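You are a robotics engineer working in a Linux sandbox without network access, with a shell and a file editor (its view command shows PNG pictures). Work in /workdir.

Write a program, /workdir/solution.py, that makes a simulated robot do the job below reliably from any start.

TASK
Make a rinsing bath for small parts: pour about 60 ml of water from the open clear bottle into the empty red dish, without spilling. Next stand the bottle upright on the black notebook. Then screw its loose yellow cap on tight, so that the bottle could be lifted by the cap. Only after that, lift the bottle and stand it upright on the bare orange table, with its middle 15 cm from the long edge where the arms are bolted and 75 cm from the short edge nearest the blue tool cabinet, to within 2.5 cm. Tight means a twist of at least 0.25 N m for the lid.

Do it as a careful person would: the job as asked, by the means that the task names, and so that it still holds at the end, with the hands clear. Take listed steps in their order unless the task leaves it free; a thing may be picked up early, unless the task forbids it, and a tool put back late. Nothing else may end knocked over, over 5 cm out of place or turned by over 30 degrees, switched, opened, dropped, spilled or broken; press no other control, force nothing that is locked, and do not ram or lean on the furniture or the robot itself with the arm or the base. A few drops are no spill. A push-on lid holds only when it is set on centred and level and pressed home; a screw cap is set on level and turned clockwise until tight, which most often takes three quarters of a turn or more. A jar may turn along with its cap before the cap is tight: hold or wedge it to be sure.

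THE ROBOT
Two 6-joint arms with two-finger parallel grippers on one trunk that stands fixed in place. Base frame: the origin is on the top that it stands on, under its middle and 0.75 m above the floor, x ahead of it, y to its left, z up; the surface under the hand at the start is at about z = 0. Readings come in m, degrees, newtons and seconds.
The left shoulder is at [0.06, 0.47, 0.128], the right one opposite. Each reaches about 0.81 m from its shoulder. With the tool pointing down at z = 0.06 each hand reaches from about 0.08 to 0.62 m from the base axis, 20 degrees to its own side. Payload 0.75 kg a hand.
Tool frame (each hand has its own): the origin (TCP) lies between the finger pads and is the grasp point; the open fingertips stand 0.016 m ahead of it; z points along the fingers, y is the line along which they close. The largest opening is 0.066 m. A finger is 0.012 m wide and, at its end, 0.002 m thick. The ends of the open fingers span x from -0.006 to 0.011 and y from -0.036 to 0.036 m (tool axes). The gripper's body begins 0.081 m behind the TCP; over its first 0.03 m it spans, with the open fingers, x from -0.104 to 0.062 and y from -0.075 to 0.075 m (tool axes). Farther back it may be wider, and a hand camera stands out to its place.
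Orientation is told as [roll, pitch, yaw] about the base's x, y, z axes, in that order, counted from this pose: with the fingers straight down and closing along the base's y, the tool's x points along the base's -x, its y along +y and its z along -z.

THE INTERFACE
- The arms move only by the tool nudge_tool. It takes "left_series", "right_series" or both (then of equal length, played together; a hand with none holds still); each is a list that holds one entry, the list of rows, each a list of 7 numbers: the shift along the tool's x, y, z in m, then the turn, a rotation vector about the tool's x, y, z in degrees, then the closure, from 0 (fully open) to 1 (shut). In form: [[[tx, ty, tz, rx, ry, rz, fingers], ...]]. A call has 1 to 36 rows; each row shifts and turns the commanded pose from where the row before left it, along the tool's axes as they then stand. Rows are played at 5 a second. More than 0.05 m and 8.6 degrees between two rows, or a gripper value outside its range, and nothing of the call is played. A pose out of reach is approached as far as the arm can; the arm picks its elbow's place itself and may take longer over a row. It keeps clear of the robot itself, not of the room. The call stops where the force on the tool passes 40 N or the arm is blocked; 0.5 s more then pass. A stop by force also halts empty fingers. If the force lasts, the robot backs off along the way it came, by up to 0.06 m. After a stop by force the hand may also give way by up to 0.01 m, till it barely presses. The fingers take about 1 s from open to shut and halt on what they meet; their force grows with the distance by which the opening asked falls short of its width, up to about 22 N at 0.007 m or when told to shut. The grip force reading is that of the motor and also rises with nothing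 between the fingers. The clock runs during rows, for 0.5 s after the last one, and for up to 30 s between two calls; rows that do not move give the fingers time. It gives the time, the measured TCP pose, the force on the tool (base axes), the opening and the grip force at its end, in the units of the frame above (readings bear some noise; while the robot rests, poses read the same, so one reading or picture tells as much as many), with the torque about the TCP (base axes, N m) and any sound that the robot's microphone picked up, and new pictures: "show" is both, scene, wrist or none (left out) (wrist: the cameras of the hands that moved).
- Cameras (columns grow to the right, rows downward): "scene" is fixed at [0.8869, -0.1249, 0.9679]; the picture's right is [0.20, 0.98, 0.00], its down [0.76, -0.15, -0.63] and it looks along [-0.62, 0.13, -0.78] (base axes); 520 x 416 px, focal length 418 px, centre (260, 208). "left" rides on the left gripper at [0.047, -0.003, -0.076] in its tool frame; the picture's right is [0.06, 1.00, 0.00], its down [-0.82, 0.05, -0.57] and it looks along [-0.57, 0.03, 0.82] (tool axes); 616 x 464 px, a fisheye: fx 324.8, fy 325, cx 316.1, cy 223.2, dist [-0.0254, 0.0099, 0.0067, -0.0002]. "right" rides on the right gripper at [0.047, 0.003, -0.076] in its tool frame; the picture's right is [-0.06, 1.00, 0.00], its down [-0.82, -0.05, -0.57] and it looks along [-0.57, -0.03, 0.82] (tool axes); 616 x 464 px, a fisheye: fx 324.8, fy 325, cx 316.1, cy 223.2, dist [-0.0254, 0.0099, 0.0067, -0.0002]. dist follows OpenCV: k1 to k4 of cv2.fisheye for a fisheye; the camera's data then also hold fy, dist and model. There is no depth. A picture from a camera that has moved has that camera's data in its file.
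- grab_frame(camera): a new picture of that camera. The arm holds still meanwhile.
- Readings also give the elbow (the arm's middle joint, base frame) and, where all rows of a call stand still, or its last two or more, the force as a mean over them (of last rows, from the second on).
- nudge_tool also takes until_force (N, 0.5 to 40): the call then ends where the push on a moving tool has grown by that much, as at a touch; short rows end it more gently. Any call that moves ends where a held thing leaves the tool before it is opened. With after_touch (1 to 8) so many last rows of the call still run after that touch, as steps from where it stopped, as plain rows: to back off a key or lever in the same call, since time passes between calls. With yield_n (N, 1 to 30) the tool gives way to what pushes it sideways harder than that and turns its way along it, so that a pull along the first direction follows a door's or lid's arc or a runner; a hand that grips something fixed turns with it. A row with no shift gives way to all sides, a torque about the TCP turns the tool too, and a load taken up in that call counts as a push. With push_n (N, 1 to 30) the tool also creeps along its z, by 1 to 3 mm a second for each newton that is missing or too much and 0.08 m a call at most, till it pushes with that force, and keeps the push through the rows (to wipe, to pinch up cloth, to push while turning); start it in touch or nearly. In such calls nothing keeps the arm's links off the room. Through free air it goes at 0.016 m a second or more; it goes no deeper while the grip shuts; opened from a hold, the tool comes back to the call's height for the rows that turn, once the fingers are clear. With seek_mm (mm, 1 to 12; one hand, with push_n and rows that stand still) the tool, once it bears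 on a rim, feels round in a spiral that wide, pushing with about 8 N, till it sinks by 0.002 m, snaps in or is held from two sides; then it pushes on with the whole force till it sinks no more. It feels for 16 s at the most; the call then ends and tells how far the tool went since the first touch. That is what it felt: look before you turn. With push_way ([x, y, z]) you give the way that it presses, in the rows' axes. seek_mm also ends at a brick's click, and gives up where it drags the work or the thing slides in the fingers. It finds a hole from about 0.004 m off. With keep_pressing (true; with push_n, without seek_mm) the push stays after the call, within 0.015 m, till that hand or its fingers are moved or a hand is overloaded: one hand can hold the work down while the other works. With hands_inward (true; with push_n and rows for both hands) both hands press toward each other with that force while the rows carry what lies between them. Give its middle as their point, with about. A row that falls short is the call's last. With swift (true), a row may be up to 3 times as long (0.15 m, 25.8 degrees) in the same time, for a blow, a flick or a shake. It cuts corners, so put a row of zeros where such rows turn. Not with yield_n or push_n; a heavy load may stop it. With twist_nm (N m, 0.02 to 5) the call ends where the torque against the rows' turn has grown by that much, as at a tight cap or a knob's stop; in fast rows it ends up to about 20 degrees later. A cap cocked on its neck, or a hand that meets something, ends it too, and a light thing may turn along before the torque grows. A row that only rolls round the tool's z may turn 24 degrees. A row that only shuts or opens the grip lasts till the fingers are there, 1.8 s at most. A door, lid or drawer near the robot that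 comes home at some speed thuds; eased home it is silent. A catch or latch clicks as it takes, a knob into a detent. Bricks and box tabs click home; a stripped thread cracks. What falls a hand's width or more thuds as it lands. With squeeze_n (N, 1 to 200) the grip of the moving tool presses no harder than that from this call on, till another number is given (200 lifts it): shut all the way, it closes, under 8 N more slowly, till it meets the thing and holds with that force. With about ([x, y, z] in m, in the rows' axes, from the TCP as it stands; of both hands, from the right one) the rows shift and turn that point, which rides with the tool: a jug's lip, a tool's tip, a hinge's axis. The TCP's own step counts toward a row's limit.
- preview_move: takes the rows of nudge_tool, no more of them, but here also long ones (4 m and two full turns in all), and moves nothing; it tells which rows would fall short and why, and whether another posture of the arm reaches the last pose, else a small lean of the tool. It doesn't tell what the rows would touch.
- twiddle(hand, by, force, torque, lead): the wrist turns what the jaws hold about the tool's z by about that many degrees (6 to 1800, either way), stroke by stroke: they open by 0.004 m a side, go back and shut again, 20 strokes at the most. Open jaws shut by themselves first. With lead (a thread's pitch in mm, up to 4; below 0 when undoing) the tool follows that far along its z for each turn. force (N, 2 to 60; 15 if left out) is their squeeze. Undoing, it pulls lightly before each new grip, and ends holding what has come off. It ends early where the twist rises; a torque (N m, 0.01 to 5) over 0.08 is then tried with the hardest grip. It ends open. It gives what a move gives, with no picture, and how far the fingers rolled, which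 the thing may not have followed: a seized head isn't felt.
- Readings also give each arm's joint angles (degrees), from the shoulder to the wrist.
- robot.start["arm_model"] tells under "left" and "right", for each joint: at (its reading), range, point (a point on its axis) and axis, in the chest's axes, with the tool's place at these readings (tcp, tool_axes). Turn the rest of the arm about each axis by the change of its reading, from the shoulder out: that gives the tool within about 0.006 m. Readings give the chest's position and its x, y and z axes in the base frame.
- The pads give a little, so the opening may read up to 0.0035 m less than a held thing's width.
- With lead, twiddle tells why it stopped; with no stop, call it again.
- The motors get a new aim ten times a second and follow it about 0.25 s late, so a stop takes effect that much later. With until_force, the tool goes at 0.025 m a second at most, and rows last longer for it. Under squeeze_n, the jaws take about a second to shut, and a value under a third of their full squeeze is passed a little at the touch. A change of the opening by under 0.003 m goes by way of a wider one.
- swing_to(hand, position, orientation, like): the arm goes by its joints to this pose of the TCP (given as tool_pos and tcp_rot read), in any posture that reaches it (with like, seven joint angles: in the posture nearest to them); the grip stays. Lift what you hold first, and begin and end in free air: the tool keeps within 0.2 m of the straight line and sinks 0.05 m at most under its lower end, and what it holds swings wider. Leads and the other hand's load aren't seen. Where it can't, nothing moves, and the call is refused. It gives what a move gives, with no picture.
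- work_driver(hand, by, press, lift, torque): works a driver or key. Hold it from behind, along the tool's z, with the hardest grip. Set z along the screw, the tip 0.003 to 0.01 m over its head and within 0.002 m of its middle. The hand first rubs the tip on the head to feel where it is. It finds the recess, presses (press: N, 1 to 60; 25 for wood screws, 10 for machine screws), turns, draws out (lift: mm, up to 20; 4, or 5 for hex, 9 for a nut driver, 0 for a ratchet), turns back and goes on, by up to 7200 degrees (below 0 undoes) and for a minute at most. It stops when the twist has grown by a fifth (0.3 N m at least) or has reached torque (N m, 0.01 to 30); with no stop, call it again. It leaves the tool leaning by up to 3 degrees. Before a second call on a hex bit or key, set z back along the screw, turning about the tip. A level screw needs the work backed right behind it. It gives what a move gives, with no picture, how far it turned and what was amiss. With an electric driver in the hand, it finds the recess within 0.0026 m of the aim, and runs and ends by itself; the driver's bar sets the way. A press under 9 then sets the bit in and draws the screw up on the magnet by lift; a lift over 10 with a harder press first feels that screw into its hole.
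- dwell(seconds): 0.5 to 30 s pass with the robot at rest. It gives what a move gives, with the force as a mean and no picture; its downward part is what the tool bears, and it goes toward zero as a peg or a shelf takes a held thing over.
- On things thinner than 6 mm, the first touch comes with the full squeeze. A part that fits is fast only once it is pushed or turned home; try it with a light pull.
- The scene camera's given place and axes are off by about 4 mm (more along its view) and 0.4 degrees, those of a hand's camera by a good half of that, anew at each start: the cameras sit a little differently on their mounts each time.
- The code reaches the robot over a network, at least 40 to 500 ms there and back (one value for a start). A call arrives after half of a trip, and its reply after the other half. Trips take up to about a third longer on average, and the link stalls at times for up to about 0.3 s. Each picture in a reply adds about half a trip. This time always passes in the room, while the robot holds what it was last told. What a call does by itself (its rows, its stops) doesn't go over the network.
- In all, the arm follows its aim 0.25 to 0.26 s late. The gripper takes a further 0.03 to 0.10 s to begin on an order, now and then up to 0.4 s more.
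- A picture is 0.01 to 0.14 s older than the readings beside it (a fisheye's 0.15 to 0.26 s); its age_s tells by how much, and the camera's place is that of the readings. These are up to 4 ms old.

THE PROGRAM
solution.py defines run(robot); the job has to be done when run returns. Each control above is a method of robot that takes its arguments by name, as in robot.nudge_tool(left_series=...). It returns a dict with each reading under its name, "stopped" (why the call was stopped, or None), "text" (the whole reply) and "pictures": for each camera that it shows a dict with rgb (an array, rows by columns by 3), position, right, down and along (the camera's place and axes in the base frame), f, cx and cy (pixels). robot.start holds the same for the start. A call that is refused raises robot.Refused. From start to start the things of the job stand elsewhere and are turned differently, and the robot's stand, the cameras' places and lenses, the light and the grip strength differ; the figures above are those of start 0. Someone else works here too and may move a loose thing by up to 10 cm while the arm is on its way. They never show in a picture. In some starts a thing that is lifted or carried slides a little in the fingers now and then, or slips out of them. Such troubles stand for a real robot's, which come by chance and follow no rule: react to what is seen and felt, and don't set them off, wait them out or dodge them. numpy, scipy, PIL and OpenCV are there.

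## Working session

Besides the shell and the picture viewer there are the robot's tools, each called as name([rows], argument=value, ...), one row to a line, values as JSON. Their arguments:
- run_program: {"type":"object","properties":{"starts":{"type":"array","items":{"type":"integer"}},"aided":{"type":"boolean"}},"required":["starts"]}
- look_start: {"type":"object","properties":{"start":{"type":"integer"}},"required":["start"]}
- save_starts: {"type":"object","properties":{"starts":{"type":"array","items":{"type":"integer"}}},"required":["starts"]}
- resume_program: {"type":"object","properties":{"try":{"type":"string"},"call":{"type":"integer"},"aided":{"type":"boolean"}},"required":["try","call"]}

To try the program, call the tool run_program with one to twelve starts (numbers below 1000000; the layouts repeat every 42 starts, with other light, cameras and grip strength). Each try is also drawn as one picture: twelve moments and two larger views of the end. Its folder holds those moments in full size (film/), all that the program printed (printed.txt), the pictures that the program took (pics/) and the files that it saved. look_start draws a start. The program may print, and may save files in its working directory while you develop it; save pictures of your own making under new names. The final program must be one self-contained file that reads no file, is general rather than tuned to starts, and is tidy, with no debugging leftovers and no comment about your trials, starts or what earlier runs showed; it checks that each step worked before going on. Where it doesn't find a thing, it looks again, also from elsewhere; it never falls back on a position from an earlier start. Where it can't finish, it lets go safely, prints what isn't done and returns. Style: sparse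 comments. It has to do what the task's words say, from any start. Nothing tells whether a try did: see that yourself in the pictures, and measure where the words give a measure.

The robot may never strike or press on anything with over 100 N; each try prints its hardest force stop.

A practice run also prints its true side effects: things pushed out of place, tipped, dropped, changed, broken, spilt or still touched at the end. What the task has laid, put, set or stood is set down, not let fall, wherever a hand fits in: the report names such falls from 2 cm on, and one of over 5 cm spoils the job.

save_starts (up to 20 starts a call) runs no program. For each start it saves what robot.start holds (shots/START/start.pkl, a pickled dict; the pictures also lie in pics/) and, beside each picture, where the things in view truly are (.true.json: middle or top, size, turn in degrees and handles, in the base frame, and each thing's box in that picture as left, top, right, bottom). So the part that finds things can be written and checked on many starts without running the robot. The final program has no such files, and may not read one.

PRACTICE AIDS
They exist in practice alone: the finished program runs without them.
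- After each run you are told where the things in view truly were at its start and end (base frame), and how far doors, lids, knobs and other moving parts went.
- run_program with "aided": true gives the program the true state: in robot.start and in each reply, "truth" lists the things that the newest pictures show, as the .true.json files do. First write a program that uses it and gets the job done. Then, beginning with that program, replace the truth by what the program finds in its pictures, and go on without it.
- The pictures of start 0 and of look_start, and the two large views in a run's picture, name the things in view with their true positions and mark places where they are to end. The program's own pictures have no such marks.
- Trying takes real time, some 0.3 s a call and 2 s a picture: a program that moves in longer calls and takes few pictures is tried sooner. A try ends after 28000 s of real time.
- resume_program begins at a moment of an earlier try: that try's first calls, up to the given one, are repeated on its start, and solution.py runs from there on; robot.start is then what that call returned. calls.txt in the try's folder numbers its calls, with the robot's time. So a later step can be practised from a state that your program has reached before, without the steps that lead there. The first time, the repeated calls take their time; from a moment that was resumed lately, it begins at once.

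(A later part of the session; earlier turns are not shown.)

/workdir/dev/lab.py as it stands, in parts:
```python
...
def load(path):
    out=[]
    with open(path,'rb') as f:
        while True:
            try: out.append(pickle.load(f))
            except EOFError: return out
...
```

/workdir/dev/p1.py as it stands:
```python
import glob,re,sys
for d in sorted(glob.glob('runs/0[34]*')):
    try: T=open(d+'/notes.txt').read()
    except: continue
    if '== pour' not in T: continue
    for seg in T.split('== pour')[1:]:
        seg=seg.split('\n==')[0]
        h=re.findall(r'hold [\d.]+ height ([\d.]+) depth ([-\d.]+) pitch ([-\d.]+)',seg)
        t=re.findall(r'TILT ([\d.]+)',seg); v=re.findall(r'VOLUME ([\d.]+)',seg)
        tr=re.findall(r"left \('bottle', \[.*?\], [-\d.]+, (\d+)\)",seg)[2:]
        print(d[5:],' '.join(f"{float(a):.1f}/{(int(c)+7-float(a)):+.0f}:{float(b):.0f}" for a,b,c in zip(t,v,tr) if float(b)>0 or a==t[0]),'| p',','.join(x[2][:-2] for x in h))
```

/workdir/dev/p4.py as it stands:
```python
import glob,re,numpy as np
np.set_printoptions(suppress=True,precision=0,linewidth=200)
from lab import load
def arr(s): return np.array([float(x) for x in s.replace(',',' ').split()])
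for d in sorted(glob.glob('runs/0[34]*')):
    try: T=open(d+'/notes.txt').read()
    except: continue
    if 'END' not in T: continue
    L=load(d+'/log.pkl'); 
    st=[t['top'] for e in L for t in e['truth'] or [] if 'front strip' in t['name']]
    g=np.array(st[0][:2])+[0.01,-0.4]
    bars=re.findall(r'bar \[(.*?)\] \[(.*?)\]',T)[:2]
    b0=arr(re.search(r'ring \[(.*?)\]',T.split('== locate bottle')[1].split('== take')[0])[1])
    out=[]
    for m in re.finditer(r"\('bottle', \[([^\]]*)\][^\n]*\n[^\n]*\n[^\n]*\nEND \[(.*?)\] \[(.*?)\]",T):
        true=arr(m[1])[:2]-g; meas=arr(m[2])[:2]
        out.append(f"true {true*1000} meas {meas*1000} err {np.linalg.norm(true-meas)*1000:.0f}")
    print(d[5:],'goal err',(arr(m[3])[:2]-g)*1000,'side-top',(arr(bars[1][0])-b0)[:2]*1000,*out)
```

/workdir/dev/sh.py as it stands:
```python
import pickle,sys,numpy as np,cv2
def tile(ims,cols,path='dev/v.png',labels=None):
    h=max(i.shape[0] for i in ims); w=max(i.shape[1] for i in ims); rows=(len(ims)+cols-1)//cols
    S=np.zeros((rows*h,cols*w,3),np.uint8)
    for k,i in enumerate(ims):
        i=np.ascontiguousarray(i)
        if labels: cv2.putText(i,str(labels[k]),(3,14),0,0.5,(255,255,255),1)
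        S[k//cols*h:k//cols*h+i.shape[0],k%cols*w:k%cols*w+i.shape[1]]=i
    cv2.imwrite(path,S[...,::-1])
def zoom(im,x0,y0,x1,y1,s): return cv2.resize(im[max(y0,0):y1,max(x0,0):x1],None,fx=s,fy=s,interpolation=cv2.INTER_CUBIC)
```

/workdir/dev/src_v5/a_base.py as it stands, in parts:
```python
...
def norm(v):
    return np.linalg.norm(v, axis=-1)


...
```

run_program(starts=[101,104,107,110,113,116,119,122,125,128,131,134], aided=true)

```text
start 101: the program ran to its end; ended at 643 s after 388 calls; force stops 0; side effects: none; picture: runs/042_start101/film.png
truly, at the start (base frame, m): water bottle middle [0.137, -0.12, 0.107], turned -21.0 degrees; red parts dish middle [0.23, -0.358, 0.023], turned -90.0 degrees; notebook middle [0.447, -0.344, 0.013], turned -97.0 degrees; table front strip top [0.04, 0.15, 0.0], turned -90.0 degrees; front port wheel middle [0.455, 0.376, 0.144], turned to -0.0 degrees (shut 0.0, open 360.0); mouse cord middle [0.387, 0.45, 0.006]; rear port wheel middle [0.404, -0.09, 0.178], turned to -0.0 degrees (shut 0.0, open 360.0); mouse scroll wheel middle [0.365, 0.244, 0.025], turned to 0.0 degrees (shut 0.0, open 360.0); pendant reverse key middle [0.306, 0.741, 0.033], slid to -0.0 (shut 0.0, open 0.002); lid middle [0.08, -0.3, 0.007], turned -90.0 degrees; computer mouse middle [0.357, 0.213, 0.019], turned -106.0 degrees; pendant power knob middle [0.259, 0.764, 0.037], turned to 0.0 degrees (shut 0.0, open 90.0); pendant spin key middle [0.302, 0.77, 0.033], slid to -0.0 (shut 0.0, open 0.002); radio pendant middle [0.327, 0.774, 0.015], turned -82.0 degrees; pendant forward key middle [0.298, 0.8, 0.033], slid to -0.0 (shut 0.0, open 0.002); small cutting mat middle [0.49, -0.276, 0.005], turned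 -89.0 degrees
truly, at the end (base frame, m): water bottle middle [0.051, -0.259, 0.107], turned -88.0 degrees; red parts dish middle [0.23, -0.357, 0.023], turned -90.0 degrees; notebook middle [0.447, -0.344, 0.013], turned -97.0 degrees; table front strip top [0.04, 0.15, 0.0], turned -90.0 degrees; lid middle [0.051, -0.259, 0.21], turned 89.0 degrees; front port wheel middle [0.455, 0.376, 0.144], turned to -0.0 degrees (shut 0.0, open 360.0); mouse cord middle [0.387, 0.45, 0.006]; rear port wheel middle [0.404, -0.09, 0.178], turned to -0.0 degrees (shut 0.0, open 360.0); computer mouse middle [0.357, 0.213, 0.019], turned -106.0 degrees; small cutting mat middle [0.49, -0.276, 0.005], turned -89.0 degrees
truly, parts that move: front port wheel turns from 0 (shut) to 360 (open) degrees: -0 at the start, -0 to -0 on the way, -0 at the end; rear port wheel turns from 0 (shut) to 360 (open) degrees: -0 at the start, -0 to -0 on the way, -0 at the end; mouse scroll wheel turns from 0 (shut) to 360 (open) degrees: 0 at the start, 0 to 0 on the way, 0 at the end; pendant reverse key slides from 0 (shut) to 2 (open) mm: -0 at the start, -0 to -0 on the way, -0 at the end; pendant power knob turns from 0 (shut) to 90 (open) degrees: 0 at the start, 0 to 0 on the way, 0 at the end; pendant spin key slides from 0 (shut) to 2 (open) mm: -0 at the start, -0 to -0 on the way, -0 at the end; pendant forward key slides from 0 (shut) to 2 (open) mm: -0 at the start, -0 to -0 on the way, -0 at the end; red stop button slides from 0 (shut) to 6 (open) mm: 0 at the start, 0 to 0 on the way, 0 at the end
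* take bottle the bottle has slid in the fingers
ok 63 -18 0.345

start 104: the program ran to its end; ended at 503 s after 337 calls; force stops 0; side effects: none; picture: runs/042_start104/film.png
truly, at the start (base frame, m): water bottle middle [0.041, -0.103, 0.107], turned -51.0 degrees; red parts dish middle [0.18, -0.308, 0.023], turned -90.0 degrees; notebook middle [0.341, -0.371, 0.013], turned -105.0 degrees; table front strip top [-0.01, 0.2, 0.0], turned -90.0 degrees; front port wheel middle [0.405, 0.426, 0.144], turned to -0.0 degrees (shut 0.0, open 360.0); rear port wheel middle [0.354, -0.04, 0.178], turned to -0.0 degrees (shut 0.0, open 360.0); mouse cord middle [0.337, 0.5, 0.006]; mouse scroll wheel middle [0.316, 0.294, 0.025], turned to 0.0 degrees (shut 0.0, open 360.0); green wire spool middle [0.522, 0.425, 0.056], turned -90.0 degrees; small cutting mat middle [0.44, -0.226, 0.005], turned -89.0 degrees; computer mouse middle [0.307, 0.263, 0.019], turned -106.0 degrees; lid middle [0.03, -0.25, 0.007], turned -90.0 degrees; deck screw middle [0.559, 0.038, 0.347], turned -90.0 degrees; pendant reverse key middle [0.256, 0.791, 0.033], slid to -0.0 (shut 0.0, open 0.002); spool half middle [0.481, 0.235, 0.015], turned -90.0 degrees; large cutting mat middle [0.575, -0.209, 0.002], turned -89.0 degrees
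truly, at the end (base frame, m): water bottle middle [0.002, -0.2, 0.107], turned -137.0 degrees; red parts dish middle [0.18, -0.307, 0.023], turned -90.0 degrees; notebook middle [0.342, -0.371, 0.013], turned -105.0 degrees; table front strip top [-0.01, 0.2, 0.0], turned -90.0 degrees; front port wheel middle [0.405, 0.426, 0.144], turned to -0.0 degrees (shut 0.0, open 360.0); rear port wheel middle [0.354, -0.04, 0.178], turned to -0.0 degrees (shut 0.0, open 360.0); lid middle [0.002, -0.2, 0.21], turned 89.0 degrees; mouse cord middle [0.337, 0.5, 0.006]; mouse scroll wheel middle [0.316, 0.294, 0.025], turned to 0.0 degrees (shut 0.0, open 360.0); small cutting mat middle [0.44, -0.226, 0.005], turned -89.0 degrees; green wire spool middle [0.522, 0.425, 0.056], turned -90.0 degrees; computer mouse middle [0.307, 0.263, 0.019], turned -106.0 degrees; deck screw middle [0.56, 0.038, 0.347], turned -90.0 degrees; large cutting mat middle [0.575, -0.209, 0.002], turned -89.0 degrees; spool half middle [0.481, 0.235, 0.015], turned -90.0 degrees
truly, parts that move: front port wheel turns from 0 (shut) to 360 (open) degrees: -0 at the start, -0 to -0 on the way, -0 at the end; rear port wheel turns from 0 (shut) to 360 (open) degrees: -0 at the start, -0 to -0 on the way, -0 at the end; mouse scroll wheel turns from 0 (shut) to 360 (open) degrees: 0 at the start, 0 to 0 on the way, 0 at the end; pendant reverse key slides from 0 (shut) to 2 (open) mm: -0 at the start, -0 to -0 on the way, -0 at the end
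ok 56 -18 0.335

start 107: the program ran to its end; ended at 760 s after 444 calls; force stops 0; side effects: none; picture: runs/042_start107/film.png
truly, at the start (base frame, m): water bottle middle [0.079, -0.112, 0.107], turned -24.0 degrees; red parts dish middle [0.209, -0.242, 0.023], turned -99.0 degrees; notebook middle [0.38, -0.31, 0.013], turned -143.0 degrees; table front strip top [-0.01, 0.2, 0.0], turned -90.0 degrees; front port wheel middle [0.405, 0.426, 0.144], turned to -0.0 degrees (shut 0.0, open 360.0); rear port wheel middle [0.354, -0.04, 0.178], turned to -0.0 degrees (shut 0.0, open 360.0); mouse cord middle [0.337, 0.5, 0.006]; mouse scroll wheel middle [0.315, 0.294, 0.025], turned to 0.0 degrees (shut 0.0, open 360.0); small cutting mat middle [0.44, -0.226, 0.005], turned -89.0 degrees; computer mouse middle [0.307, 0.263, 0.019], turned -106.0 degrees; lid middle [0.03, -0.25, 0.007], turned -90.0 degrees; pendant reverse key middle [0.256, 0.791, 0.033], slid to -0.0 (shut 0.0, open 0.002); spool half middle [0.481, 0.235, 0.015], turned -90.0 degrees; large cutting mat middle [0.575, -0.209, 0.002], turned -89.0 degrees
truly, at the end (base frame, m): water bottle middle [-0.001, -0.196, 0.107], turned -85.0 degrees; red parts dish middle [0.209, -0.242, 0.023], turned -99.0 degrees; notebook middle [0.38, -0.31, 0.013], turned -143.0 degrees; table front strip top [-0.01, 0.2, 0.0], turned -90.0 degrees; front port wheel middle [0.405, 0.426, 0.144], turned to -0.0 degrees (shut 0.0, open 360.0); rear port wheel middle [0.354, -0.04, 0.178], turned to -0.0 degrees (shut 0.0, open 360.0); mouse cord middle [0.337, 0.5, 0.006]; lid middle [-0.001, -0.196, 0.21], turned 100.0 degrees; mouse scroll wheel middle [0.315, 0.294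, 0.025], turned to 0.0 degrees (shut 0.0, open 360.0); small cutting mat middle [0.44, -0.226, 0.005], turned -89.0 degrees; computer mouse middle [0.307, 0.263, 0.019], turned -106.0 degrees; spool half middle [0.481, 0.235, 0.015], turned -90.0 degrees; large cutting mat middle [0.575, -0.209, 0.002], turned -89.0 degrees
truly, parts that move: front port wheel turns from 0 (shut) to 360 (open) degrees: -0 at the start, -0 to -0 on the way, -0 at the end; rear port wheel turns from 0 (shut) to 360 (open) degrees: -0 at the start, -0 to -0 on the way, -0 at the end; mouse scroll wheel turns from 0 (shut) to 360 (open) degrees: 0 at the start, 0 to 0 on the way, 0 at the end; pendant reverse key slides from 0 (shut) to 2 (open) mm: -0 at the start, -0 to -0 on the way, -0 at the end; battery isolator knob turns from 0 (shut) to 90 (open) degrees: 90 at the start, 90 to 90 on the way, 90 at the end
* take bottle the bottle has slid in the fingers
* take bottle the bottle has slid in the fingers
ok 64 -18 0.37

start 110: the program ran to its end; ended at 484 s after 312 calls; force stops 0; side effects: none; picture: runs/042_start110/film.png
truly, at the start (base frame, m): water bottle middle [0.107, -0.104, 0.107], turned -44.0 degrees; red parts dish middle [0.23, -0.358, 0.023], turned -90.0 degrees; notebook middle [0.418, -0.374, 0.013], turned 91.0 degrees; table front strip top [0.04, 0.15, 0.0], turned -90.0 degrees; front port wheel middle [0.455, 0.376, 0.144], turned to -0.0 degrees (shut 0.0, open 360.0); mouse cord middle [0.387, 0.45, 0.006]; rear port wheel middle [0.404, -0.09, 0.178], turned to -0.0 degrees (shut 0.0, open 360.0); mouse scroll wheel middle [0.365, 0.244, 0.025], turned to 0.0 degrees (shut 0.0, open 360.0); lid middle [0.08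, -0.3, 0.007], turned -90.0 degrees; pendant reverse key middle [0.306, 0.741, 0.033], slid to -0.0 (shut 0.0, open 0.002); small cutting mat middle [0.49, -0.276, 0.005], turned -89.0 degrees; computer mouse middle [0.357, 0.213, 0.019], turned -106.0 degrees; pliers middle [0.289, -0.678, 0.008], turned -10.0 degrees; pendant power knob middle [0.259, 0.764, 0.037], turned to 0.0 degrees (shut 0.0, open 90.0); pendant spin key middle [0.302, 0.77, 0.033], slid to -0.0 (shut 0.0, open 0.002); radio pendant middle [0.327, 0.774, 0.015], turned -82.0 degrees
truly, at the end (base frame, m): water bottle middle [0.052, -0.258, 0.107], turned -126.0 degrees; red parts dish middle [0.23, -0.358, 0.023], turned -90.0 degrees; notebook middle [0.419, -0.374, 0.013], turned 90.0 degrees; table front strip top [0.04, 0.15, 0.0], turned -90.0 degrees; front port wheel middle [0.455, 0.376, 0.144], turned to -0.0 degrees (shut 0.0, open 360.0); lid middle [0.052, -0.258, 0.21], turned 89.0 degrees; mouse cord middle [0.387, 0.45, 0.006]; rear port wheel middle [0.404, -0.09, 0.178], turned to -0.0 degrees (shut 0.0, open 360.0); small cutting mat middle [0.49, -0.276, 0.005], turned -89.0 degrees; pliers middle [0.289, -0.678, 0.008], turned -10.0 degrees; computer mouse middle [0.357, 0.213, 0.019], turned -106.0 degrees
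truly, parts that move: front port wheel turns from 0 (shut) to 360 (open) degrees: -0 at the start, -0 to -0 on the way, -0 at the end; rear port wheel turns from 0 (shut) to 360 (open) degrees: -0 at the start, -0 to -0 on the way, -0 at the end; mouse scroll wheel turns from 0 (shut) to 360 (open) degrees: 0 at the start, 0 to 0 on the way, 0 at the end; pendant reverse key slides from 0 (shut) to 2 (open) mm: -0 at the start, -0 to -0 on the way, -0 at the end; pendant power knob turns from 0 (shut) to 90 (open) degrees: 0 at the start, 0 to 0 on the way, 0 at the end; pendant spin key slides from 0 (shut) to 2 (open) mm: -0 at the start, -0 to -0 on the way, -0 at the end; pendant forward key slides from 0 (shut) to 2 (open) mm: -0 at the start, -0 to -0 on the way, -0 at the end
ok 59 -18 0.36

start 113: the program ran to its end; ended at 657 s after 371 calls; force stops 0; side effects: none; picture: runs/042_start113/film.png
truly, at the start (base frame, m): water bottle middle [0.057, -0.117, 0.107], turned 2.0 degrees; red parts dish middle [0.23, -0.358, 0.023], turned -90.0 degrees; notebook middle [0.403, -0.275, 0.013], turned -74.0 degrees; table front strip top [0.04, 0.15, 0.0], turned -90.0 degrees; front port wheel middle [0.455, 0.376, 0.144], turned to -0.0 degrees (shut 0.0, open 360.0); rear port wheel middle [0.404, -0.09, 0.178], turned to -0.0 degrees (shut 0.0, open 360.0); mouse cord middle [0.387, 0.45, 0.006]; small cutting mat middle [0.49, -0.276, 0.005], turned -89.0 degrees; mouse scroll wheel middle [0.365, 0.244, 0.025], turned to 0.0 degrees (shut 0.0, open 360.0); green wire spool middle [0.572, 0.375, 0.056], turned -90.0 degrees; pendant reverse key middle [0.306, 0.741, 0.033], slid to -0.0 (shut 0.0, open 0.002); computer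 mouse middle [0.357, 0.213, 0.019], turned -106.0 degrees; lid middle [0.08, -0.3, 0.007], turned -90.0 degrees; pendant power knob middle [0.259, 0.764, 0.037], turned to 0.0 degrees (shut 0.0, open 90.0); pendant spin key middle [0.302, 0.77, 0.033], slid to -0.0 (shut 0.0, open 0.002); radio pendant middle [0.327, 0.774, 0.015], turned -82.0 degrees
truly, at the end (base frame, m): water bottle middle [0.046, -0.25, 0.107], turned -107.0 degrees; red parts dish middle [0.23, -0.357, 0.023], turned -90.0 degrees; notebook middle [0.403, -0.275, 0.013], turned -74.0 degrees; table front strip top [0.04, 0.15, 0.0], turned -90.0 degrees; front port wheel middle [0.455, 0.376, 0.144], turned to -0.0 degrees (shut 0.0, open 360.0); rear port wheel middle [0.404, -0.09, 0.178], turned to -0.0 degrees (shut 0.0, open 360.0); lid middle [0.046, -0.25, 0.21], turned 69.0 degrees; mouse cord middle [0.387, 0.45, 0.006]; small cutting mat middle [0.49, -0.276, 0.005], turned -89.0 degrees; mouse scroll wheel middle [0.365, 0.244, 0.025], turned to 0.0 degrees (shut 0.0, open 360.0); green wire spool middle [0.572, 0.375, 0.056], turned -90.0 degrees; computer mouse middle [0.357, 0.213, 0.019], turned -106.0 degrees; large cutting mat middle [0.625, -0.259, 0.002], turned -89.0 degrees; deck screw middle [0.61, -0.012, 0.347], turned -90.0 degrees
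truly, parts that move: front port wheel turns from 0 (shut) to 360 (open) degrees: -0 at the start, -0 to -0 on the way, -0 at the end; rear port wheel turns from 0 (shut) to 360 (open) degrees: -0 at the start, -0 to -0 on the way, -0 at the end; mouse scroll wheel turns from 0 (shut) to 360 (open) degrees: 0 at the start, 0 to 0 on the way, 0 at the end; pendant reverse key slides from 0 (shut) to 2 (open) mm: -0 at the start, -0 to -0 on the way, -0 at the end; pendant power knob turns from 0 (shut) to 90 (open) degrees: 0 at the start, 0 to 0 on the way, 0 at the end; pendant spin key slides from 0 (shut) to 2 (open) mm: -0 at the start, -0 to -0 on the way, -0 at the end; pendant forward key slides from 0 (shut) to 2 (open) mm: -0 at the start, -0 to -0 on the way, -0 at the end; battery isolator knob turns from 0 (shut) to 90 (open) degrees: 90 at the start, 90 to 90 on the way, 90 at the end
* locate cap the bottle is not at its place
ok 58 -18 0.37

start 116: the program ran to its end; ended at 618 s after 417 calls; force stops 0; side effects: none; picture: runs/042_start116/film.png
truly, at the start (base frame, m): water bottle middle [0.072, -0.136, 0.107], turned -141.0 degrees; red parts dish middle [0.18, -0.308, 0.023], turned -90.0 degrees; notebook middle [0.419, -0.362, 0.013], turned -85.0 degrees; table front strip top [-0.01, 0.2, 0.0], turned -90.0 degrees; front port wheel middle [0.405, 0.426, 0.144], turned to -0.0 degrees (shut 0.0, open 360.0); rear port wheel middle [0.354, -0.04, 0.178], turned to -0.0 degrees (shut 0.0, open 360.0); mouse cord middle [0.337, 0.5, 0.006]; mouse scroll wheel middle [0.316, 0.294, 0.025], turned to 0.0 degrees (shut 0.0, open 360.0); small cutting mat middle [0.44, -0.226, 0.005], turned -89.0 degrees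; computer mouse middle [0.307, 0.263, 0.019], turned -106.0 degrees; lid middle [0.03, -0.25, 0.007], turned -90.0 degrees; spool half middle [0.481, 0.235, 0.015], turned -90.0 degrees; pendant reverse key middle [0.256, 0.791, 0.033], slid to -0.0 (shut 0.0, open 0.002); large cutting mat middle [0.575, -0.209, 0.002], turned -89.0 degrees
truly, at the end (base frame, m): water bottle middle [0.003, -0.208, 0.107], turned 152.0 degrees; red parts dish middle [0.18, -0.307, 0.023], turned -90.0 degrees; notebook middle [0.419, -0.362, 0.013], turned -86.0 degrees; table front strip top [-0.01, 0.2, 0.0], turned -90.0 degrees; front port wheel middle [0.405, 0.426, 0.144], turned to -0.0 degrees (shut 0.0, open 360.0); rear port wheel middle [0.354, -0.04, 0.178], turned to -0.0 degrees (shut 0.0, open 360.0); mouse cord middle [0.337, 0.5, 0.006]; lid middle [0.003, -0.208, 0.21], turned 88.0 degrees; small cutting mat middle [0.44, -0.226, 0.005], turned -89.0 degrees; mouse scroll wheel middle [0.316, 0.294, 0.025], turned to 0.0 degrees (shut 0.0, open 360.0); computer mouse middle [0.307, 0.263, 0.019], turned -106.0 degrees; large cutting mat middle [0.575, -0.209, 0.002], turned -89.0 degrees; spool half middle [0.481, 0.235, 0.015], turned -90.0 degrees
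truly, parts that move: front port wheel turns from 0 (shut) to 360 (open) degrees: -0 at the start, -0 to -0 on the way, -0 at the end; rear port wheel turns from 0 (shut) to 360 (open) degrees: -0 at the start, -0 to -0 on the way, -0 at the end; mouse scroll wheel turns from 0 (shut) to 360 (open) degrees: 0 at the start, 0 to 0 on the way, 0 at the end; pendant reverse key slides from 0 (shut) to 2 (open) mm: -0 at the start, -0 to -0 on the way, -0 at the end; red stop button slides from 0 (shut) to 6 (open) mm: 0 at the start, 0 to 0 on the way, 0 at the end; drill chuck turns from 0 (shut) to 360 (open) degrees: -0 at the start, -0 to -0 on the way, -0 at the end
ok 60 -18 0.39

start 119: the program ran to its end; ended at 475 s after 328 calls; force stops 0; side effects: none; picture: runs/042_start119/film.png
truly, at the start (base frame, m): water bottle middle [0.129, -0.097, 0.107], turned 104.0 degrees; red parts dish middle [0.23, -0.358, 0.023], turned -90.0 degrees; notebook middle [0.48, -0.272, 0.013], turned 99.0 degrees; table front strip top [0.04, 0.15, 0.0], turned -90.0 degrees; front port wheel middle [0.455, 0.376, 0.144], turned to -0.0 degrees (shut 0.0, open 360.0); mouse cord middle [0.387, 0.45, 0.006]; rear port wheel middle [0.404, -0.09, 0.178], turned to -0.0 degrees (shut 0.0, open 360.0); mouse scroll wheel middle [0.365, 0.244, 0.025], turned to 0.0 degrees (shut 0.0, open 360.0); green wire spool middle [0.572, 0.375, 0.056], turned -90.0 degrees; pendant reverse key middle [0.306, 0.741, 0.033], slid to -0.0 (shut 0.0, open 0.002); computer mouse middle [0.357, 0.213, 0.019], turned -106.0 degrees; lid middle [0.08, -0.3, 0.007], turned -90.0 degrees; pendant power knob middle [0.259, 0.764, 0.037], turned to 0.0 degrees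 (shut 0.0, open 90.0); pendant spin key middle [0.302, 0.77, 0.033], slid to -0.0 (shut 0.0, open 0.002); radio pendant middle [0.327, 0.774, 0.015], turned -82.0 degrees; pendant forward key middle [0.298, 0.8, 0.033], slid to -0.0 (shut 0.0, open 0.002)
truly, at the end (base frame, m): water bottle middle [0.05, -0.256, 0.107], turned 33.0 degrees; red parts dish middle [0.23, -0.358, 0.023], turned -90.0 degrees; notebook middle [0.48, -0.272, 0.013], turned 99.0 degrees; table front strip top [0.04, 0.15, 0.0], turned -90.0 degrees; front port wheel middle [0.455, 0.376, 0.144], turned to -0.0 degrees (shut 0.0, open 360.0); lid middle [0.05, -0.256, 0.21], turned 94.0 degrees; mouse cord middle [0.387, 0.45, 0.006]; rear port wheel middle [0.404, -0.09, 0.178], turned to -0.0 degrees (shut 0.0, open 360.0); green wire spool middle [0.572, 0.375, 0.056], turned -90.0 degrees; computer mouse middle [0.357, 0.213, 0.019], turned -106.0 degrees; small cutting mat middle [0.49, -0.276, 0.005], turned -89.0 degrees
truly, parts that move: front port wheel turns from 0 (shut) to 360 (open) degrees: -0 at the start, -0 to -0 on the way, -0 at the end; rear port wheel turns from 0 (shut) to 360 (open) degrees: -0 at the start, -0 to -0 on the way, -0 at the end; mouse scroll wheel turns from 0 (shut) to 360 (open) degrees: 0 at the start, 0 to 0 on the way, 0 at the end; pendant reverse key slides from 0 (shut) to 2 (open) mm: -0 at the start, -0 to -0 on the way, -0 at the end; pendant power knob turns from 0 (shut) to 90 (open) degrees: 0 at the start, 0 to 0 on the way, 0 at the end; pendant spin key slides from 0 (shut) to 2 (open) mm: -0 at the start, -0 to -0 on the way, -0 at the end; pendant forward key slides from 0 (shut) to 2 (open) mm: -0 at the start, -0 to -0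 on the way, -0 at the end; battery isolator knob turns from 0 (shut) to 90 (open) degrees: 90 at the start, 90 to 90 on the way, 90 at the end
ok 63 -18 0.34

start 122: the program ran to its end; ended at 511 s after 309 calls; force stops 0; side effects: none; picture: runs/042_start122/film.png
truly, at the start (base frame, m): water bottle middle [0.031, -0.188, 0.107], turned 177.0 degrees; red parts dish middle [0.23, -0.358, 0.023], turned -90.0 degrees; notebook middle [0.433, -0.386, 0.013], turned 93.0 degrees; table front strip top [0.04, 0.15, 0.0], turned -90.0 degrees; front port wheel middle [0.455, 0.376, 0.144], turned to -0.0 degrees (shut 0.0, open 360.0); mouse cord middle [0.387, 0.45, 0.006]; rear port wheel middle [0.404, -0.09, 0.178], turned to -0.0 degrees (shut 0.0, open 360.0); mouse scroll wheel middle [0.365, 0.244, 0.025], turned to 0.0 degrees (shut 0.0, open 360.0); pendant reverse key middle [0.306, 0.741, 0.033], slid to -0.0 (shut 0.0, open 0.002); computer mouse middle [0.357, 0.213, 0.019], turned -106.0 degrees; lid middle [0.08, -0.3, 0.007], turned -90.0 degrees; pendant power knob middle [0.259, 0.764, 0.037], turned to 0.0 degrees (shut 0.0, open 90.0); pendant spin key middle [0.302, 0.77, 0.033], slid to -0.0 (shut 0.0, open 0.002); radio pendant middle [0.327, 0.774, 0.015], turned -82.0 degrees; pendant forward key middle [0.298, 0.8, 0.033], slid to -0.0 (shut 0.0, open 0.002)
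truly, at the end (base frame, m): water bottle middle [0.054, -0.255, 0.107], turned 85.0 degrees; red parts dish middle [0.23, -0.358, 0.023], turned -90.0 degrees; notebook middle [0.434, -0.386, 0.013], turned 92.0 degrees; table front strip top [0.04, 0.15, 0.0], turned -90.0 degrees; front port wheel middle [0.455, 0.376, 0.144], turned to -0.0 degrees (shut 0.0, open 360.0); lid middle [0.054, -0.255, 0.21], turned 94.0 degrees; mouse cord middle [0.387, 0.45, 0.006]; rear port wheel middle [0.404, -0.09, 0.178], turned to -0.0 degrees (shut 0.0, open 360.0); computer mouse middle [0.357, 0.213, 0.019], turned -106.0 degrees
truly, parts that move: front port wheel turns from 0 (shut) to 360 (open) degrees: -0 at the start, -0 to -0 on the way, -0 at the end; rear port wheel turns from 0 (shut) to 360 (open) degrees: -0 at the start, -0 to -0 on the way, -0 at the end; mouse scroll wheel turns from 0 (shut) to 360 (open) degrees: 0 at the start, 0 to 0 on the way, 0 at the end; pendant reverse key slides from 0 (shut) to 2 (open) mm: -0 at the start, -0 to -0 on the way, -0 at the end; pendant power knob turns from 0 (shut) to 90 (open) degrees: 0 at the start, 0 to 0 on the way, 0 at the end; pendant spin key slides from 0 (shut) to 2 (open) mm: -0 at the start, -0 to -0 on the way, -0 at the end; pendant forward key slides from 0 (shut) to 2 (open) mm: -0 at the start, -0 to -0 on the way, -0 at the end
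ok 59 -18 0.405

start 125: the program ran to its end; ended at 553 s after 321 calls; force stops 0; side effects: none; picture: runs/042_start125/film.png
truly, at the start (base frame, m): water bottle middle [0.027, -0.15, 0.107], turned 122.0 degrees; red parts dish middle [0.199, -0.325, 0.023], turned 126.0 degrees; notebook middle [0.416, -0.258, 0.013], turned -42.0 degrees; table front strip top [-0.01, 0.2, 0.0], turned -90.0 degrees; front port wheel middle [0.405, 0.426, 0.144], turned to -0.0 degrees (shut 0.0, open 360.0); mouse cord middle [0.337, 0.5, 0.006]; mouse scroll wheel middle [0.316, 0.294, 0.025], turned to 0.0 degrees (shut 0.0, open 360.0); computer mouse middle [0.307, 0.263, 0.019], turned -106.0 degrees; rear port wheel middle [0.354, -0.04, 0.178], turned to -0.0 degrees (shut 0.0, open 360.0); small cutting mat middle [0.44, -0.226, 0.005], turned -89.0 degrees; pliers middle [0.239, -0.628, 0.008], turned -10.0 degrees; spool half middle [0.481, 0.235, 0.015], turned -90.0 degrees; short cross screwdriver middle [0.646, -0.477, 0.017], turned -3.0 degrees; pendant reverse key middle [0.256, 0.791, 0.033], slid to -0.0 (shut 0.0, open 0.002)
truly, at the end (base frame, m): water bottle middle [0.006, -0.204, 0.107], turned 37.0 degrees; red parts dish middle [0.199, -0.325, 0.023], turned 126.0 degrees; notebook middle [0.416, -0.258, 0.013], turned -43.0 degrees; table front strip top [-0.01, 0.2, 0.0], turned -90.0 degrees; front port wheel middle [0.405, 0.426, 0.144], turned to -0.0 degrees (shut 0.0, open 360.0); mouse cord middle [0.337, 0.5, 0.006]; computer mouse middle [0.307, 0.263, 0.019], turned -106.0 degrees; lid middle [0.006, -0.204, 0.21], turned 88.0 degrees; small cutting mat middle [0.44, -0.226, 0.005], turned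 -89.0 degrees; rear port wheel middle [0.354, -0.04, 0.178], turned to -0.0 degrees (shut 0.0, open 360.0); pliers middle [0.239, -0.628, 0.008], turned -10.0 degrees; short cross screwdriver middle [0.646, -0.477, 0.017], turned -3.0 degrees; medium flat screwdriver middle [0.659, -0.507, 0.017], turned -3.0 degrees; spool half middle [0.481, 0.235, 0.015], turned -90.0 degrees
truly, parts that move: front port wheel turns from 0 (shut) to 360 (open) degrees: -0 at the start, -0 to -0 on the way, -0 at the end; mouse scroll wheel turns from 0 (shut) to 360 (open) degrees: 0 at the start, 0 to 0 on the way, 0 at the end; rear port wheel turns from 0 (shut) to 360 (open) degrees: -0 at the start, -0 to -0 on the way, -0 at the end; pendant reverse key slides from 0 (shut) to 2 (open) mm: -0 at the start, -0 to -0 on the way, -0 at the end; drill chuck turns from 0 (shut) to 360 (open) degrees: -0 at the start, -0 to -0 on the way, -0 at the end; red stop button slides from 0 (shut) to 6 (open) mm: 0 at the start, 0 to 0 on the way, 0 at the end; battery isolator knob turns from 0 (shut) to 90 (open) degrees: 90 at the start, 90 to 90 on the way, 90 at the end
ok 59 -18 0.375

start 128: the program ran to its end; ended at 599 s after 413 calls; force stops 0; side effects: none; picture: runs/042_start128/film.png
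truly, at the start (base frame, m): water bottle middle [0.059, -0.169, 0.107], turned 93.0 degrees; red parts dish middle [0.23, -0.307, 0.023], turned -90.0 degrees; notebook middle [0.399, -0.361, 0.013], turned 7.0 degrees; table front strip top [0.04, 0.2, 0.0], turned -90.0 degrees; front port wheel middle [0.455, 0.426, 0.144], turned to -0.0 degrees (shut 0.0, open 360.0); mouse cord middle [0.387, 0.5, 0.006]; mouse scroll wheel middle [0.365, 0.294, 0.025], turned to 0.0 degrees (shut 0.0, open 360.0); pliers middle [0.29, -0.628, 0.008], turned -10.0 degrees; computer mouse middle [0.357, 0.263, 0.019], turned -106.0 degrees; green wire spool middle [0.572, 0.425, 0.056], turned -90.0 degrees; marker pen middle [0.27, -0.705, 0.009], turned -6.0 degrees; battery pack middle [0.47, -0.72, 0.024], turned -80.0 degrees; small cutting mat middle [0.49, -0.226, 0.005], turned -89.0 degrees; pendant reverse key middle [0.306, 0.791, 0.033], slid to -0.0 (shut 0.0, open 0.002); short cross screwdriver middle [0.696, -0.477, 0.017], turned -3.0 degrees; medium flat screwdriver middle [0.71, -0.507, 0.017], turned -3.0 degrees
truly, at the end (base frame, m): water bottle middle [0.046, -0.191, 0.107], turned -4.0 degrees; red parts dish middle [0.231, -0.308, 0.023], turned -90.0 degrees; notebook middle [0.401, -0.361, 0.013], turned 6.0 degrees; table front strip top [0.04, 0.2, 0.0], turned -90.0 degrees; front port wheel middle [0.455, 0.426, 0.144], turned to -0.0 degrees (shut 0.0, open 360.0); mouse cord middle [0.387, 0.5, 0.006]; mouse scroll wheel middle [0.365, 0.294, 0.025], turned to 0.0 degrees (shut 0.0, open 360.0); pliers middle [0.29, -0.628, 0.008], turned -10.0 degrees; computer mouse middle [0.357, 0.263, 0.019], turned -106.0 degrees; green wire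 spool middle [0.572, 0.425, 0.056], turned -90.0 degrees; small cutting mat middle [0.49, -0.226, 0.005], turned -88.0 degrees; lid middle [0.046, -0.191, 0.21], turned 89.0 degrees; marker pen middle [0.27, -0.705, 0.009], turned -6.0 degrees; battery pack middle [0.47, -0.72, 0.024], turned -80.0 degrees; short cross screwdriver middle [0.696, -0.477, 0.017], turned -3.0 degrees; rear port wheel middle [0.404, -0.04, 0.178], turned to -0.0 degrees (shut 0.0, open 360.0)
truly, parts that move: front port wheel turns from 0 (shut) to 360 (open) degrees: -0 at the start, -0 to -0 on the way, -0 at the end; mouse scroll wheel turns from 0 (shut) to 360 (open) degrees: 0 at the start, 0 to 0 on the way, 0 at the end; pendant reverse key slides from 0 (shut) to 2 (open) mm: -0 at the start, -0 to -0 on the way, -0 at the end; rear port wheel turns from 0 (shut) to 360 (open) degrees: -0 at the start, -0 to -0 on the way, -0 at the end; pendant power knob turns from 0 (shut) to 90 (open) degrees: 0 at the start, 0 to 0 on the way, 0 at the end
* take bottle the bottle has slid in the fingers
* take bottle the bottle has slid in the fingers
ok 65 -18 0.345

start 131: the program ran to its end; ended at 739 s after 621 calls; force stops 0; side effects: none; picture: runs/042_start131/film.png
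truly, at the start (base frame, m): water bottle middle [0.119, -0.184, 0.107], turned -64.0 degrees; red parts dish middle [0.274, -0.418, 0.023], turned 15.0 degrees; notebook middle [0.461, -0.253, 0.013], turned -130.0 degrees; table front strip top [0.04, 0.15, 0.0], turned -90.0 degrees; front port wheel middle [0.455, 0.376, 0.144], turned to -0.0 degrees (shut 0.0, open 360.0); mouse cord middle [0.387, 0.45, 0.006]; small cutting mat middle [0.49, -0.276, 0.005], turned -89.0 degrees; rear port wheel middle [0.404, -0.09, 0.178], turned to -0.0 degrees (shut 0.0, open 360.0); mouse scroll wheel middle [0.365, 0.244, 0.025], turned to 0.0 degrees (shut 0.0, open 360.0); green wire spool middle [0.572, 0.375, 0.056], turned -90.0 degrees; pendant reverse key middle [0.306, 0.741, 0.033], slid to -0.0 (shut 0.0, open 0.002); pliers middle [0.289, -0.678, 0.008], turned -10.0 degrees; computer mouse middle [0.357, 0.213, 0.019], turned -106.0 degrees; pendant power knob middle [0.259, 0.764, 0.037], turned to 0.0 degrees (shut 0.0, open 90.0); pendant spin key middle [0.302, 0.77, 0.033], slid to -0.0 (shut 0.0, open 0.002); radio pendant middle [0.327, 0.774, 0.015], turned -82.0 degrees
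truly, at the end (base frame, m): water bottle middle [0.483, -0.277, 0.125], turned -119.0 degrees; red parts dish middle [0.274, -0.418, 0.023], turned 15.0 degrees; notebook middle [0.461, -0.253, 0.013], turned -130.0 degrees; table front strip top [0.04, 0.15, 0.0], turned -90.0 degrees; front port wheel middle [0.455, 0.376, 0.144], turned to -0.0 degrees (shut 0.0, open 360.0); lid middle [0.09, -0.3, 0.007], turned -93.0 degrees; mouse cord middle [0.387, 0.45, 0.006]; green wire spool middle [0.572, 0.375, 0.056], turned -90.0 degrees; rear port wheel middle [0.404, -0.09, 0.178], turned to -0.0 degrees (shut 0.0, open 360.0); computer mouse middle [0.357, 0.213, 0.019], turned -106.0 degrees; pendant power knob middle [0.259, 0.764, 0.037], turned to 0.0 degrees (shut 0.0, open 90.0); radio pendant middle [0.327, 0.774, 0.015], turned -82.0 degrees
truly, parts that move: front port wheel turns from 0 (shut) to 360 (open) degrees: -0 at the start, -0 to -0 on the way, -0 at the end; rear port wheel turns from 0 (shut) to 360 (open) degrees: -0 at the start, -0 to -0 on the way, -0 at the end; mouse scroll wheel turns from 0 (shut) to 360 (open) degrees: 0 at the start, 0 to 0 on the way, 0 at the end; pendant reverse key slides from 0 (shut) to 2 (open) mm: -0 at the start, -0 to -0 on the way, -0 at the end; pendant power knob turns from 0 (shut) to 90 (open) degrees: 0 at the start, 0 to 0 on the way, 0 at the end; pendant spin key slides from 0 (shut) to 2 (open) mm: -0 at the start, -0 to -0 on the way, -0 at the end; pendant forward key slides from 0 (shut) to 2 (open) mm: -0 at the start, -0 to -0 on the way, -0 at the end; red stop button slides from 0 (shut) to 6 (open) mm: 0 at the start, 0 to 0 on the way, 0 at the end
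* seat cap a pose is out of reach
* seat cap a pose is out of reach
* seat cap a pose is out of reach
* seat cap a pose is out of reach
* seat cap a pose is out of reach
* seat cap a pose is out of reach
Not done: screw the cap on tight; stand the bottle at its place on the table (a pose is out of reach).

start 134: the program ran to its end; ended at 522 s after 338 calls; force stops 0; side effects: none; picture: runs/042_start134/film.png
truly, at the start (base frame, m): water bottle middle [0.109, -0.211, 0.107], turned 18.0 degrees; red parts dish middle [0.23, -0.358, 0.023], turned -90.0 degrees; notebook middle [0.399, -0.236, 0.013], turned -62.0 degrees; table front strip top [0.04, 0.15, 0.0], turned -90.0 degrees; front port wheel middle [0.455, 0.376, 0.144], turned to -0.0 degrees (shut 0.0, open 360.0); mouse cord middle [0.387, 0.45, 0.006]; mouse scroll wheel middle [0.365, 0.244, 0.025], turned to 0.0 degrees (shut 0.0, open 360.0); small cutting mat middle [0.49, -0.276, 0.005], turned -89.0 degrees; rear port wheel middle [0.404, -0.09, 0.178], turned to -0.0 degrees (shut 0.0, open 360.0); green wire spool middle [0.572, 0.375, 0.056], turned -90.0 degrees; pendant reverse key middle [0.306, 0.741, 0.033], slid to -0.0 (shut 0.0, open 0.002); pliers middle [0.289, -0.678, 0.008], turned -10.0 degrees; computer mouse middle [0.357, 0.213, 0.019], turned -106.0 degrees; pendant power knob middle [0.259, 0.764, 0.037], turned to 0.0 degrees (shut 0.0, open 90.0); pendant spin key middle [0.302, 0.77, 0.033], slid to -0.0 (shut 0.0, open 0.002); radio pendant middle [0.327, 0.774, 0.015], turned -82.0 degrees
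truly, at the end (base frame, m): water bottle middle [0.051, -0.255, 0.107], turned -55.0 degrees; red parts dish middle [0.23, -0.357, 0.023], turned -90.0 degrees; notebook middle [0.399, -0.235, 0.013], turned -62.0 degrees; table front strip top [0.04, 0.15, 0.0], turned -90.0 degrees; front port wheel middle [0.455, 0.376, 0.144], turned to -0.0 degrees (shut 0.0, open 360.0); mouse cord middle [0.387, 0.45, 0.006]; lid middle [0.051, -0.255, 0.21], turned 98.0 degrees; rear port wheel middle [0.404, -0.09, 0.178], turned to -0.0 degrees (shut 0.0, open 360.0); mouse scroll wheel middle [0.365, 0.244, 0.025], turned to 0.0 degrees (shut 0.0, open 360.0); small cutting mat middle [0.49, -0.276, 0.005], turned -89.0 degrees; green wire spool middle [0.572, 0.375, 0.056], turned -90.0 degrees; pliers middle [0.289, -0.678, 0.008], turned -10.0 degrees; computer mouse middle [0.357, 0.213, 0.019], turned -106.0 degrees; short cross screwdriver middle [0.696, -0.527, 0.017], turned -3.0 degrees
truly, parts that move: front port wheel turns from 0 (shut) to 360 (open) degrees: -0 at the start, -0 to -0 on the way, -0 at the end; mouse scroll wheel turns from 0 (shut) to 360 (open) degrees: 0 at the start, 0 to 0 on the way, 0 at the end; rear port wheel turns from 0 (shut) to 360 (open) degrees: -0 at the start, -0 to -0 on the way, -0 at the end; pendant reverse key slides from 0 (shut) to 2 (open) mm: -0 at the start, -0 to -0 on the way, -0 at the end; pendant power knob turns from 0 (shut) to 90 (open) degrees: 0 at the start, 0 to 0 on the way, 0 at the end; pendant spin key slides from 0 (shut) to 2 (open) mm: -0 at the start, -0 to -0 on the way, -0 at the end; pendant forward key slides from 0 (shut) to 2 (open) mm: -0 at the start, -0 to -0 on the way, -0 at the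 end; red stop button slides from 0 (shut) to 6 (open) mm: 0 at the start, 0 to 0 on the way, 0 at the end
ok 60 -18 0.34
```

```bash
cd /workdir && python dev/p1.py | tail -12; python dev/p4.py | tail -11; cat > dev/p5.py <<'E'
from lab import *
for d in sorted(glob.glob('runs/03[0389]*')+glob.glob('runs/04*')):
    try: L=load(d+'/log.pkl')
    except Exception: continue
    last={}; touched=set(); out=[]
    for i,e in enumerate(L):
        if e['tag'] in('take bottle',) and e['closure']: touched.add('water bottle')
        if e['tag']=='take cap' and e['closure']: touched.add('lid')
        for t in e['truth'] or []:
            n=t['name']
            if n in ('water bottle','lid','red parts dish','notebook') and n not in touched:
                c=np.array(t['centre'])
                if n in last and norm(c-last[n])>0.006: out.append(f"{n} {i} {e['tag']} t{e['t']:.0f} {(c-last[n]).round(3)}")
                last[n]=c
    if out: print(d[5:],out)
E
python dev/p5.py; grep -c LEVEL runs/042*/notes.txt | tr '\n' ' ' | sed 's/runs.042_start//g; s/.notes.txt//g'; grep -h "^TWIST" runs/042*/notes.txt | cut -c1-110
```

```text
042_start101 78.0/+0:0 84.0/+0:38 84.1/-0:48 84.5/+0:52 84.8/+0:63 | p 21,19,19,21,20,20,19,19,20
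042_start104 78.0/+0:0 84.0/+0:24 85.3/-0:56 | p 20,20,19,19,19,19,19
042_start107 78.0/-1:0 84.0/-1:25 85.3/-0:54 85.4/-0:64 | p 20,20,20,20,20,20,20,20
042_start110 78.0/-1:0 84.0/-1:22 85.5/-0:50 85.6/-1:60 | p 20,20,20,20,20,20,20,20
042_start113 78.0/+0:0 84.0/+0:34 84.4/-0:48 84.6/+0:55 84.7/+0:58 | p 19,20,19,19,19,19,19,19,20
042_start116 78.0/+1:0 82.5/+2:31 83.2/+1:43 83.7/+1:60 | p 24,20,20,20,20,20,24
042_start119 78.0/+0:0 84.0/+0:33 84.5/+1:51 84.6/+0:50 85.2/-0:64 | p 20,20,20,20,20,20,19,19,19
042_start122 78.0/+1:0 81.0/+1:18 82.5/+0:24 84.0/+1:49 84.1/+1:59 | p 20,19,20,20,20,20,20
042_start125 78.0/+0:0 82.5/+0:16 84.0/+0:39 84.5/+1:48 84.9/+0:59 | p 20,20,20,20,20,20,20,20
042_start128 78.0/+1:0 82.5/+2:32 83.0/+1:52 83.1/+2:53 83.5/+1:53 83.9/+1:65 | p 20,20,20,20,20,20,20,20,20
042_start131 78.0/+0:0 84.0/+0:40 84.1/-0:50 84.3/-0:53 84.6/+0:59 | p 20,20,20,20,20,20,20,20,20
042_start134 78.0/-1:0 84.0/+0:30 84.7/+0:50 84.8/-1:53 85.1/-0:60 | p 20,20,20,20,20,20,20,20,20
042_start101 goal err [-59.6  48.2] side-top [-1.2  0.2]
042_start104 goal err [-9.6 -1.8] side-top [0.6 0.1]
042_start107 goal err [-9.6 -1.8] side-top [ 0.7 -1.6]
042_start110 goal err [-59.6  48.2] side-top [-0.3 -0.3]
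042_start113 goal err [-59.6  48.2] side-top [-1.  -0.3]
042_start116 goal err [-9.6 -1.8] side-top [0.4 4.2]
042_start119 goal err [-59.6  48.2] side-top [ 5.  -2.4]
042_start122 goal err [-59.6  48.2] side-top [ 0.8 -0.4]
042_start125 goal err [-9.6 -1.8] side-top [0.4 2.6]
042_start128 goal err [-59.6  -1.8] side-top [ 5.8 -3.4]
042_start134 goal err [-59.6  48.2] side-top [0.6 0.1]
101:0 104:0 107:1 110:0 113:0 116:2 119:0 122:0 125:0 128:0 131:0 134:0 TWIST -18 [0.3, 0.22, 0.34, 0.35] 
TWIST -18 [0.33, 0.34, 0.33, 0.33] 
TWIST -18 [0.31, 0.37, 0.37, 0.33] 
TWIST -18 [0.3, 0.35, 0.37, 0.34] 
TWIST -18 [0.39, 0.33, 0.39, 0.35] 
TWIST -18 [0.38, 0.36, 0.42, 0.31] 
TWIST -18 [0.29, 0.32, 0.32, 0.36] 
TWIST -18 [0.37, 0.37, 0.4, 0.41] 
TWIST -18 [0.37, 0.34, 0.35, 0.4] 
TWIST -18 [0.27, 0.35, 0.31, 0.38] 
TWIST -18 [0.3, 0.3, 0.38, 0.29] 
```

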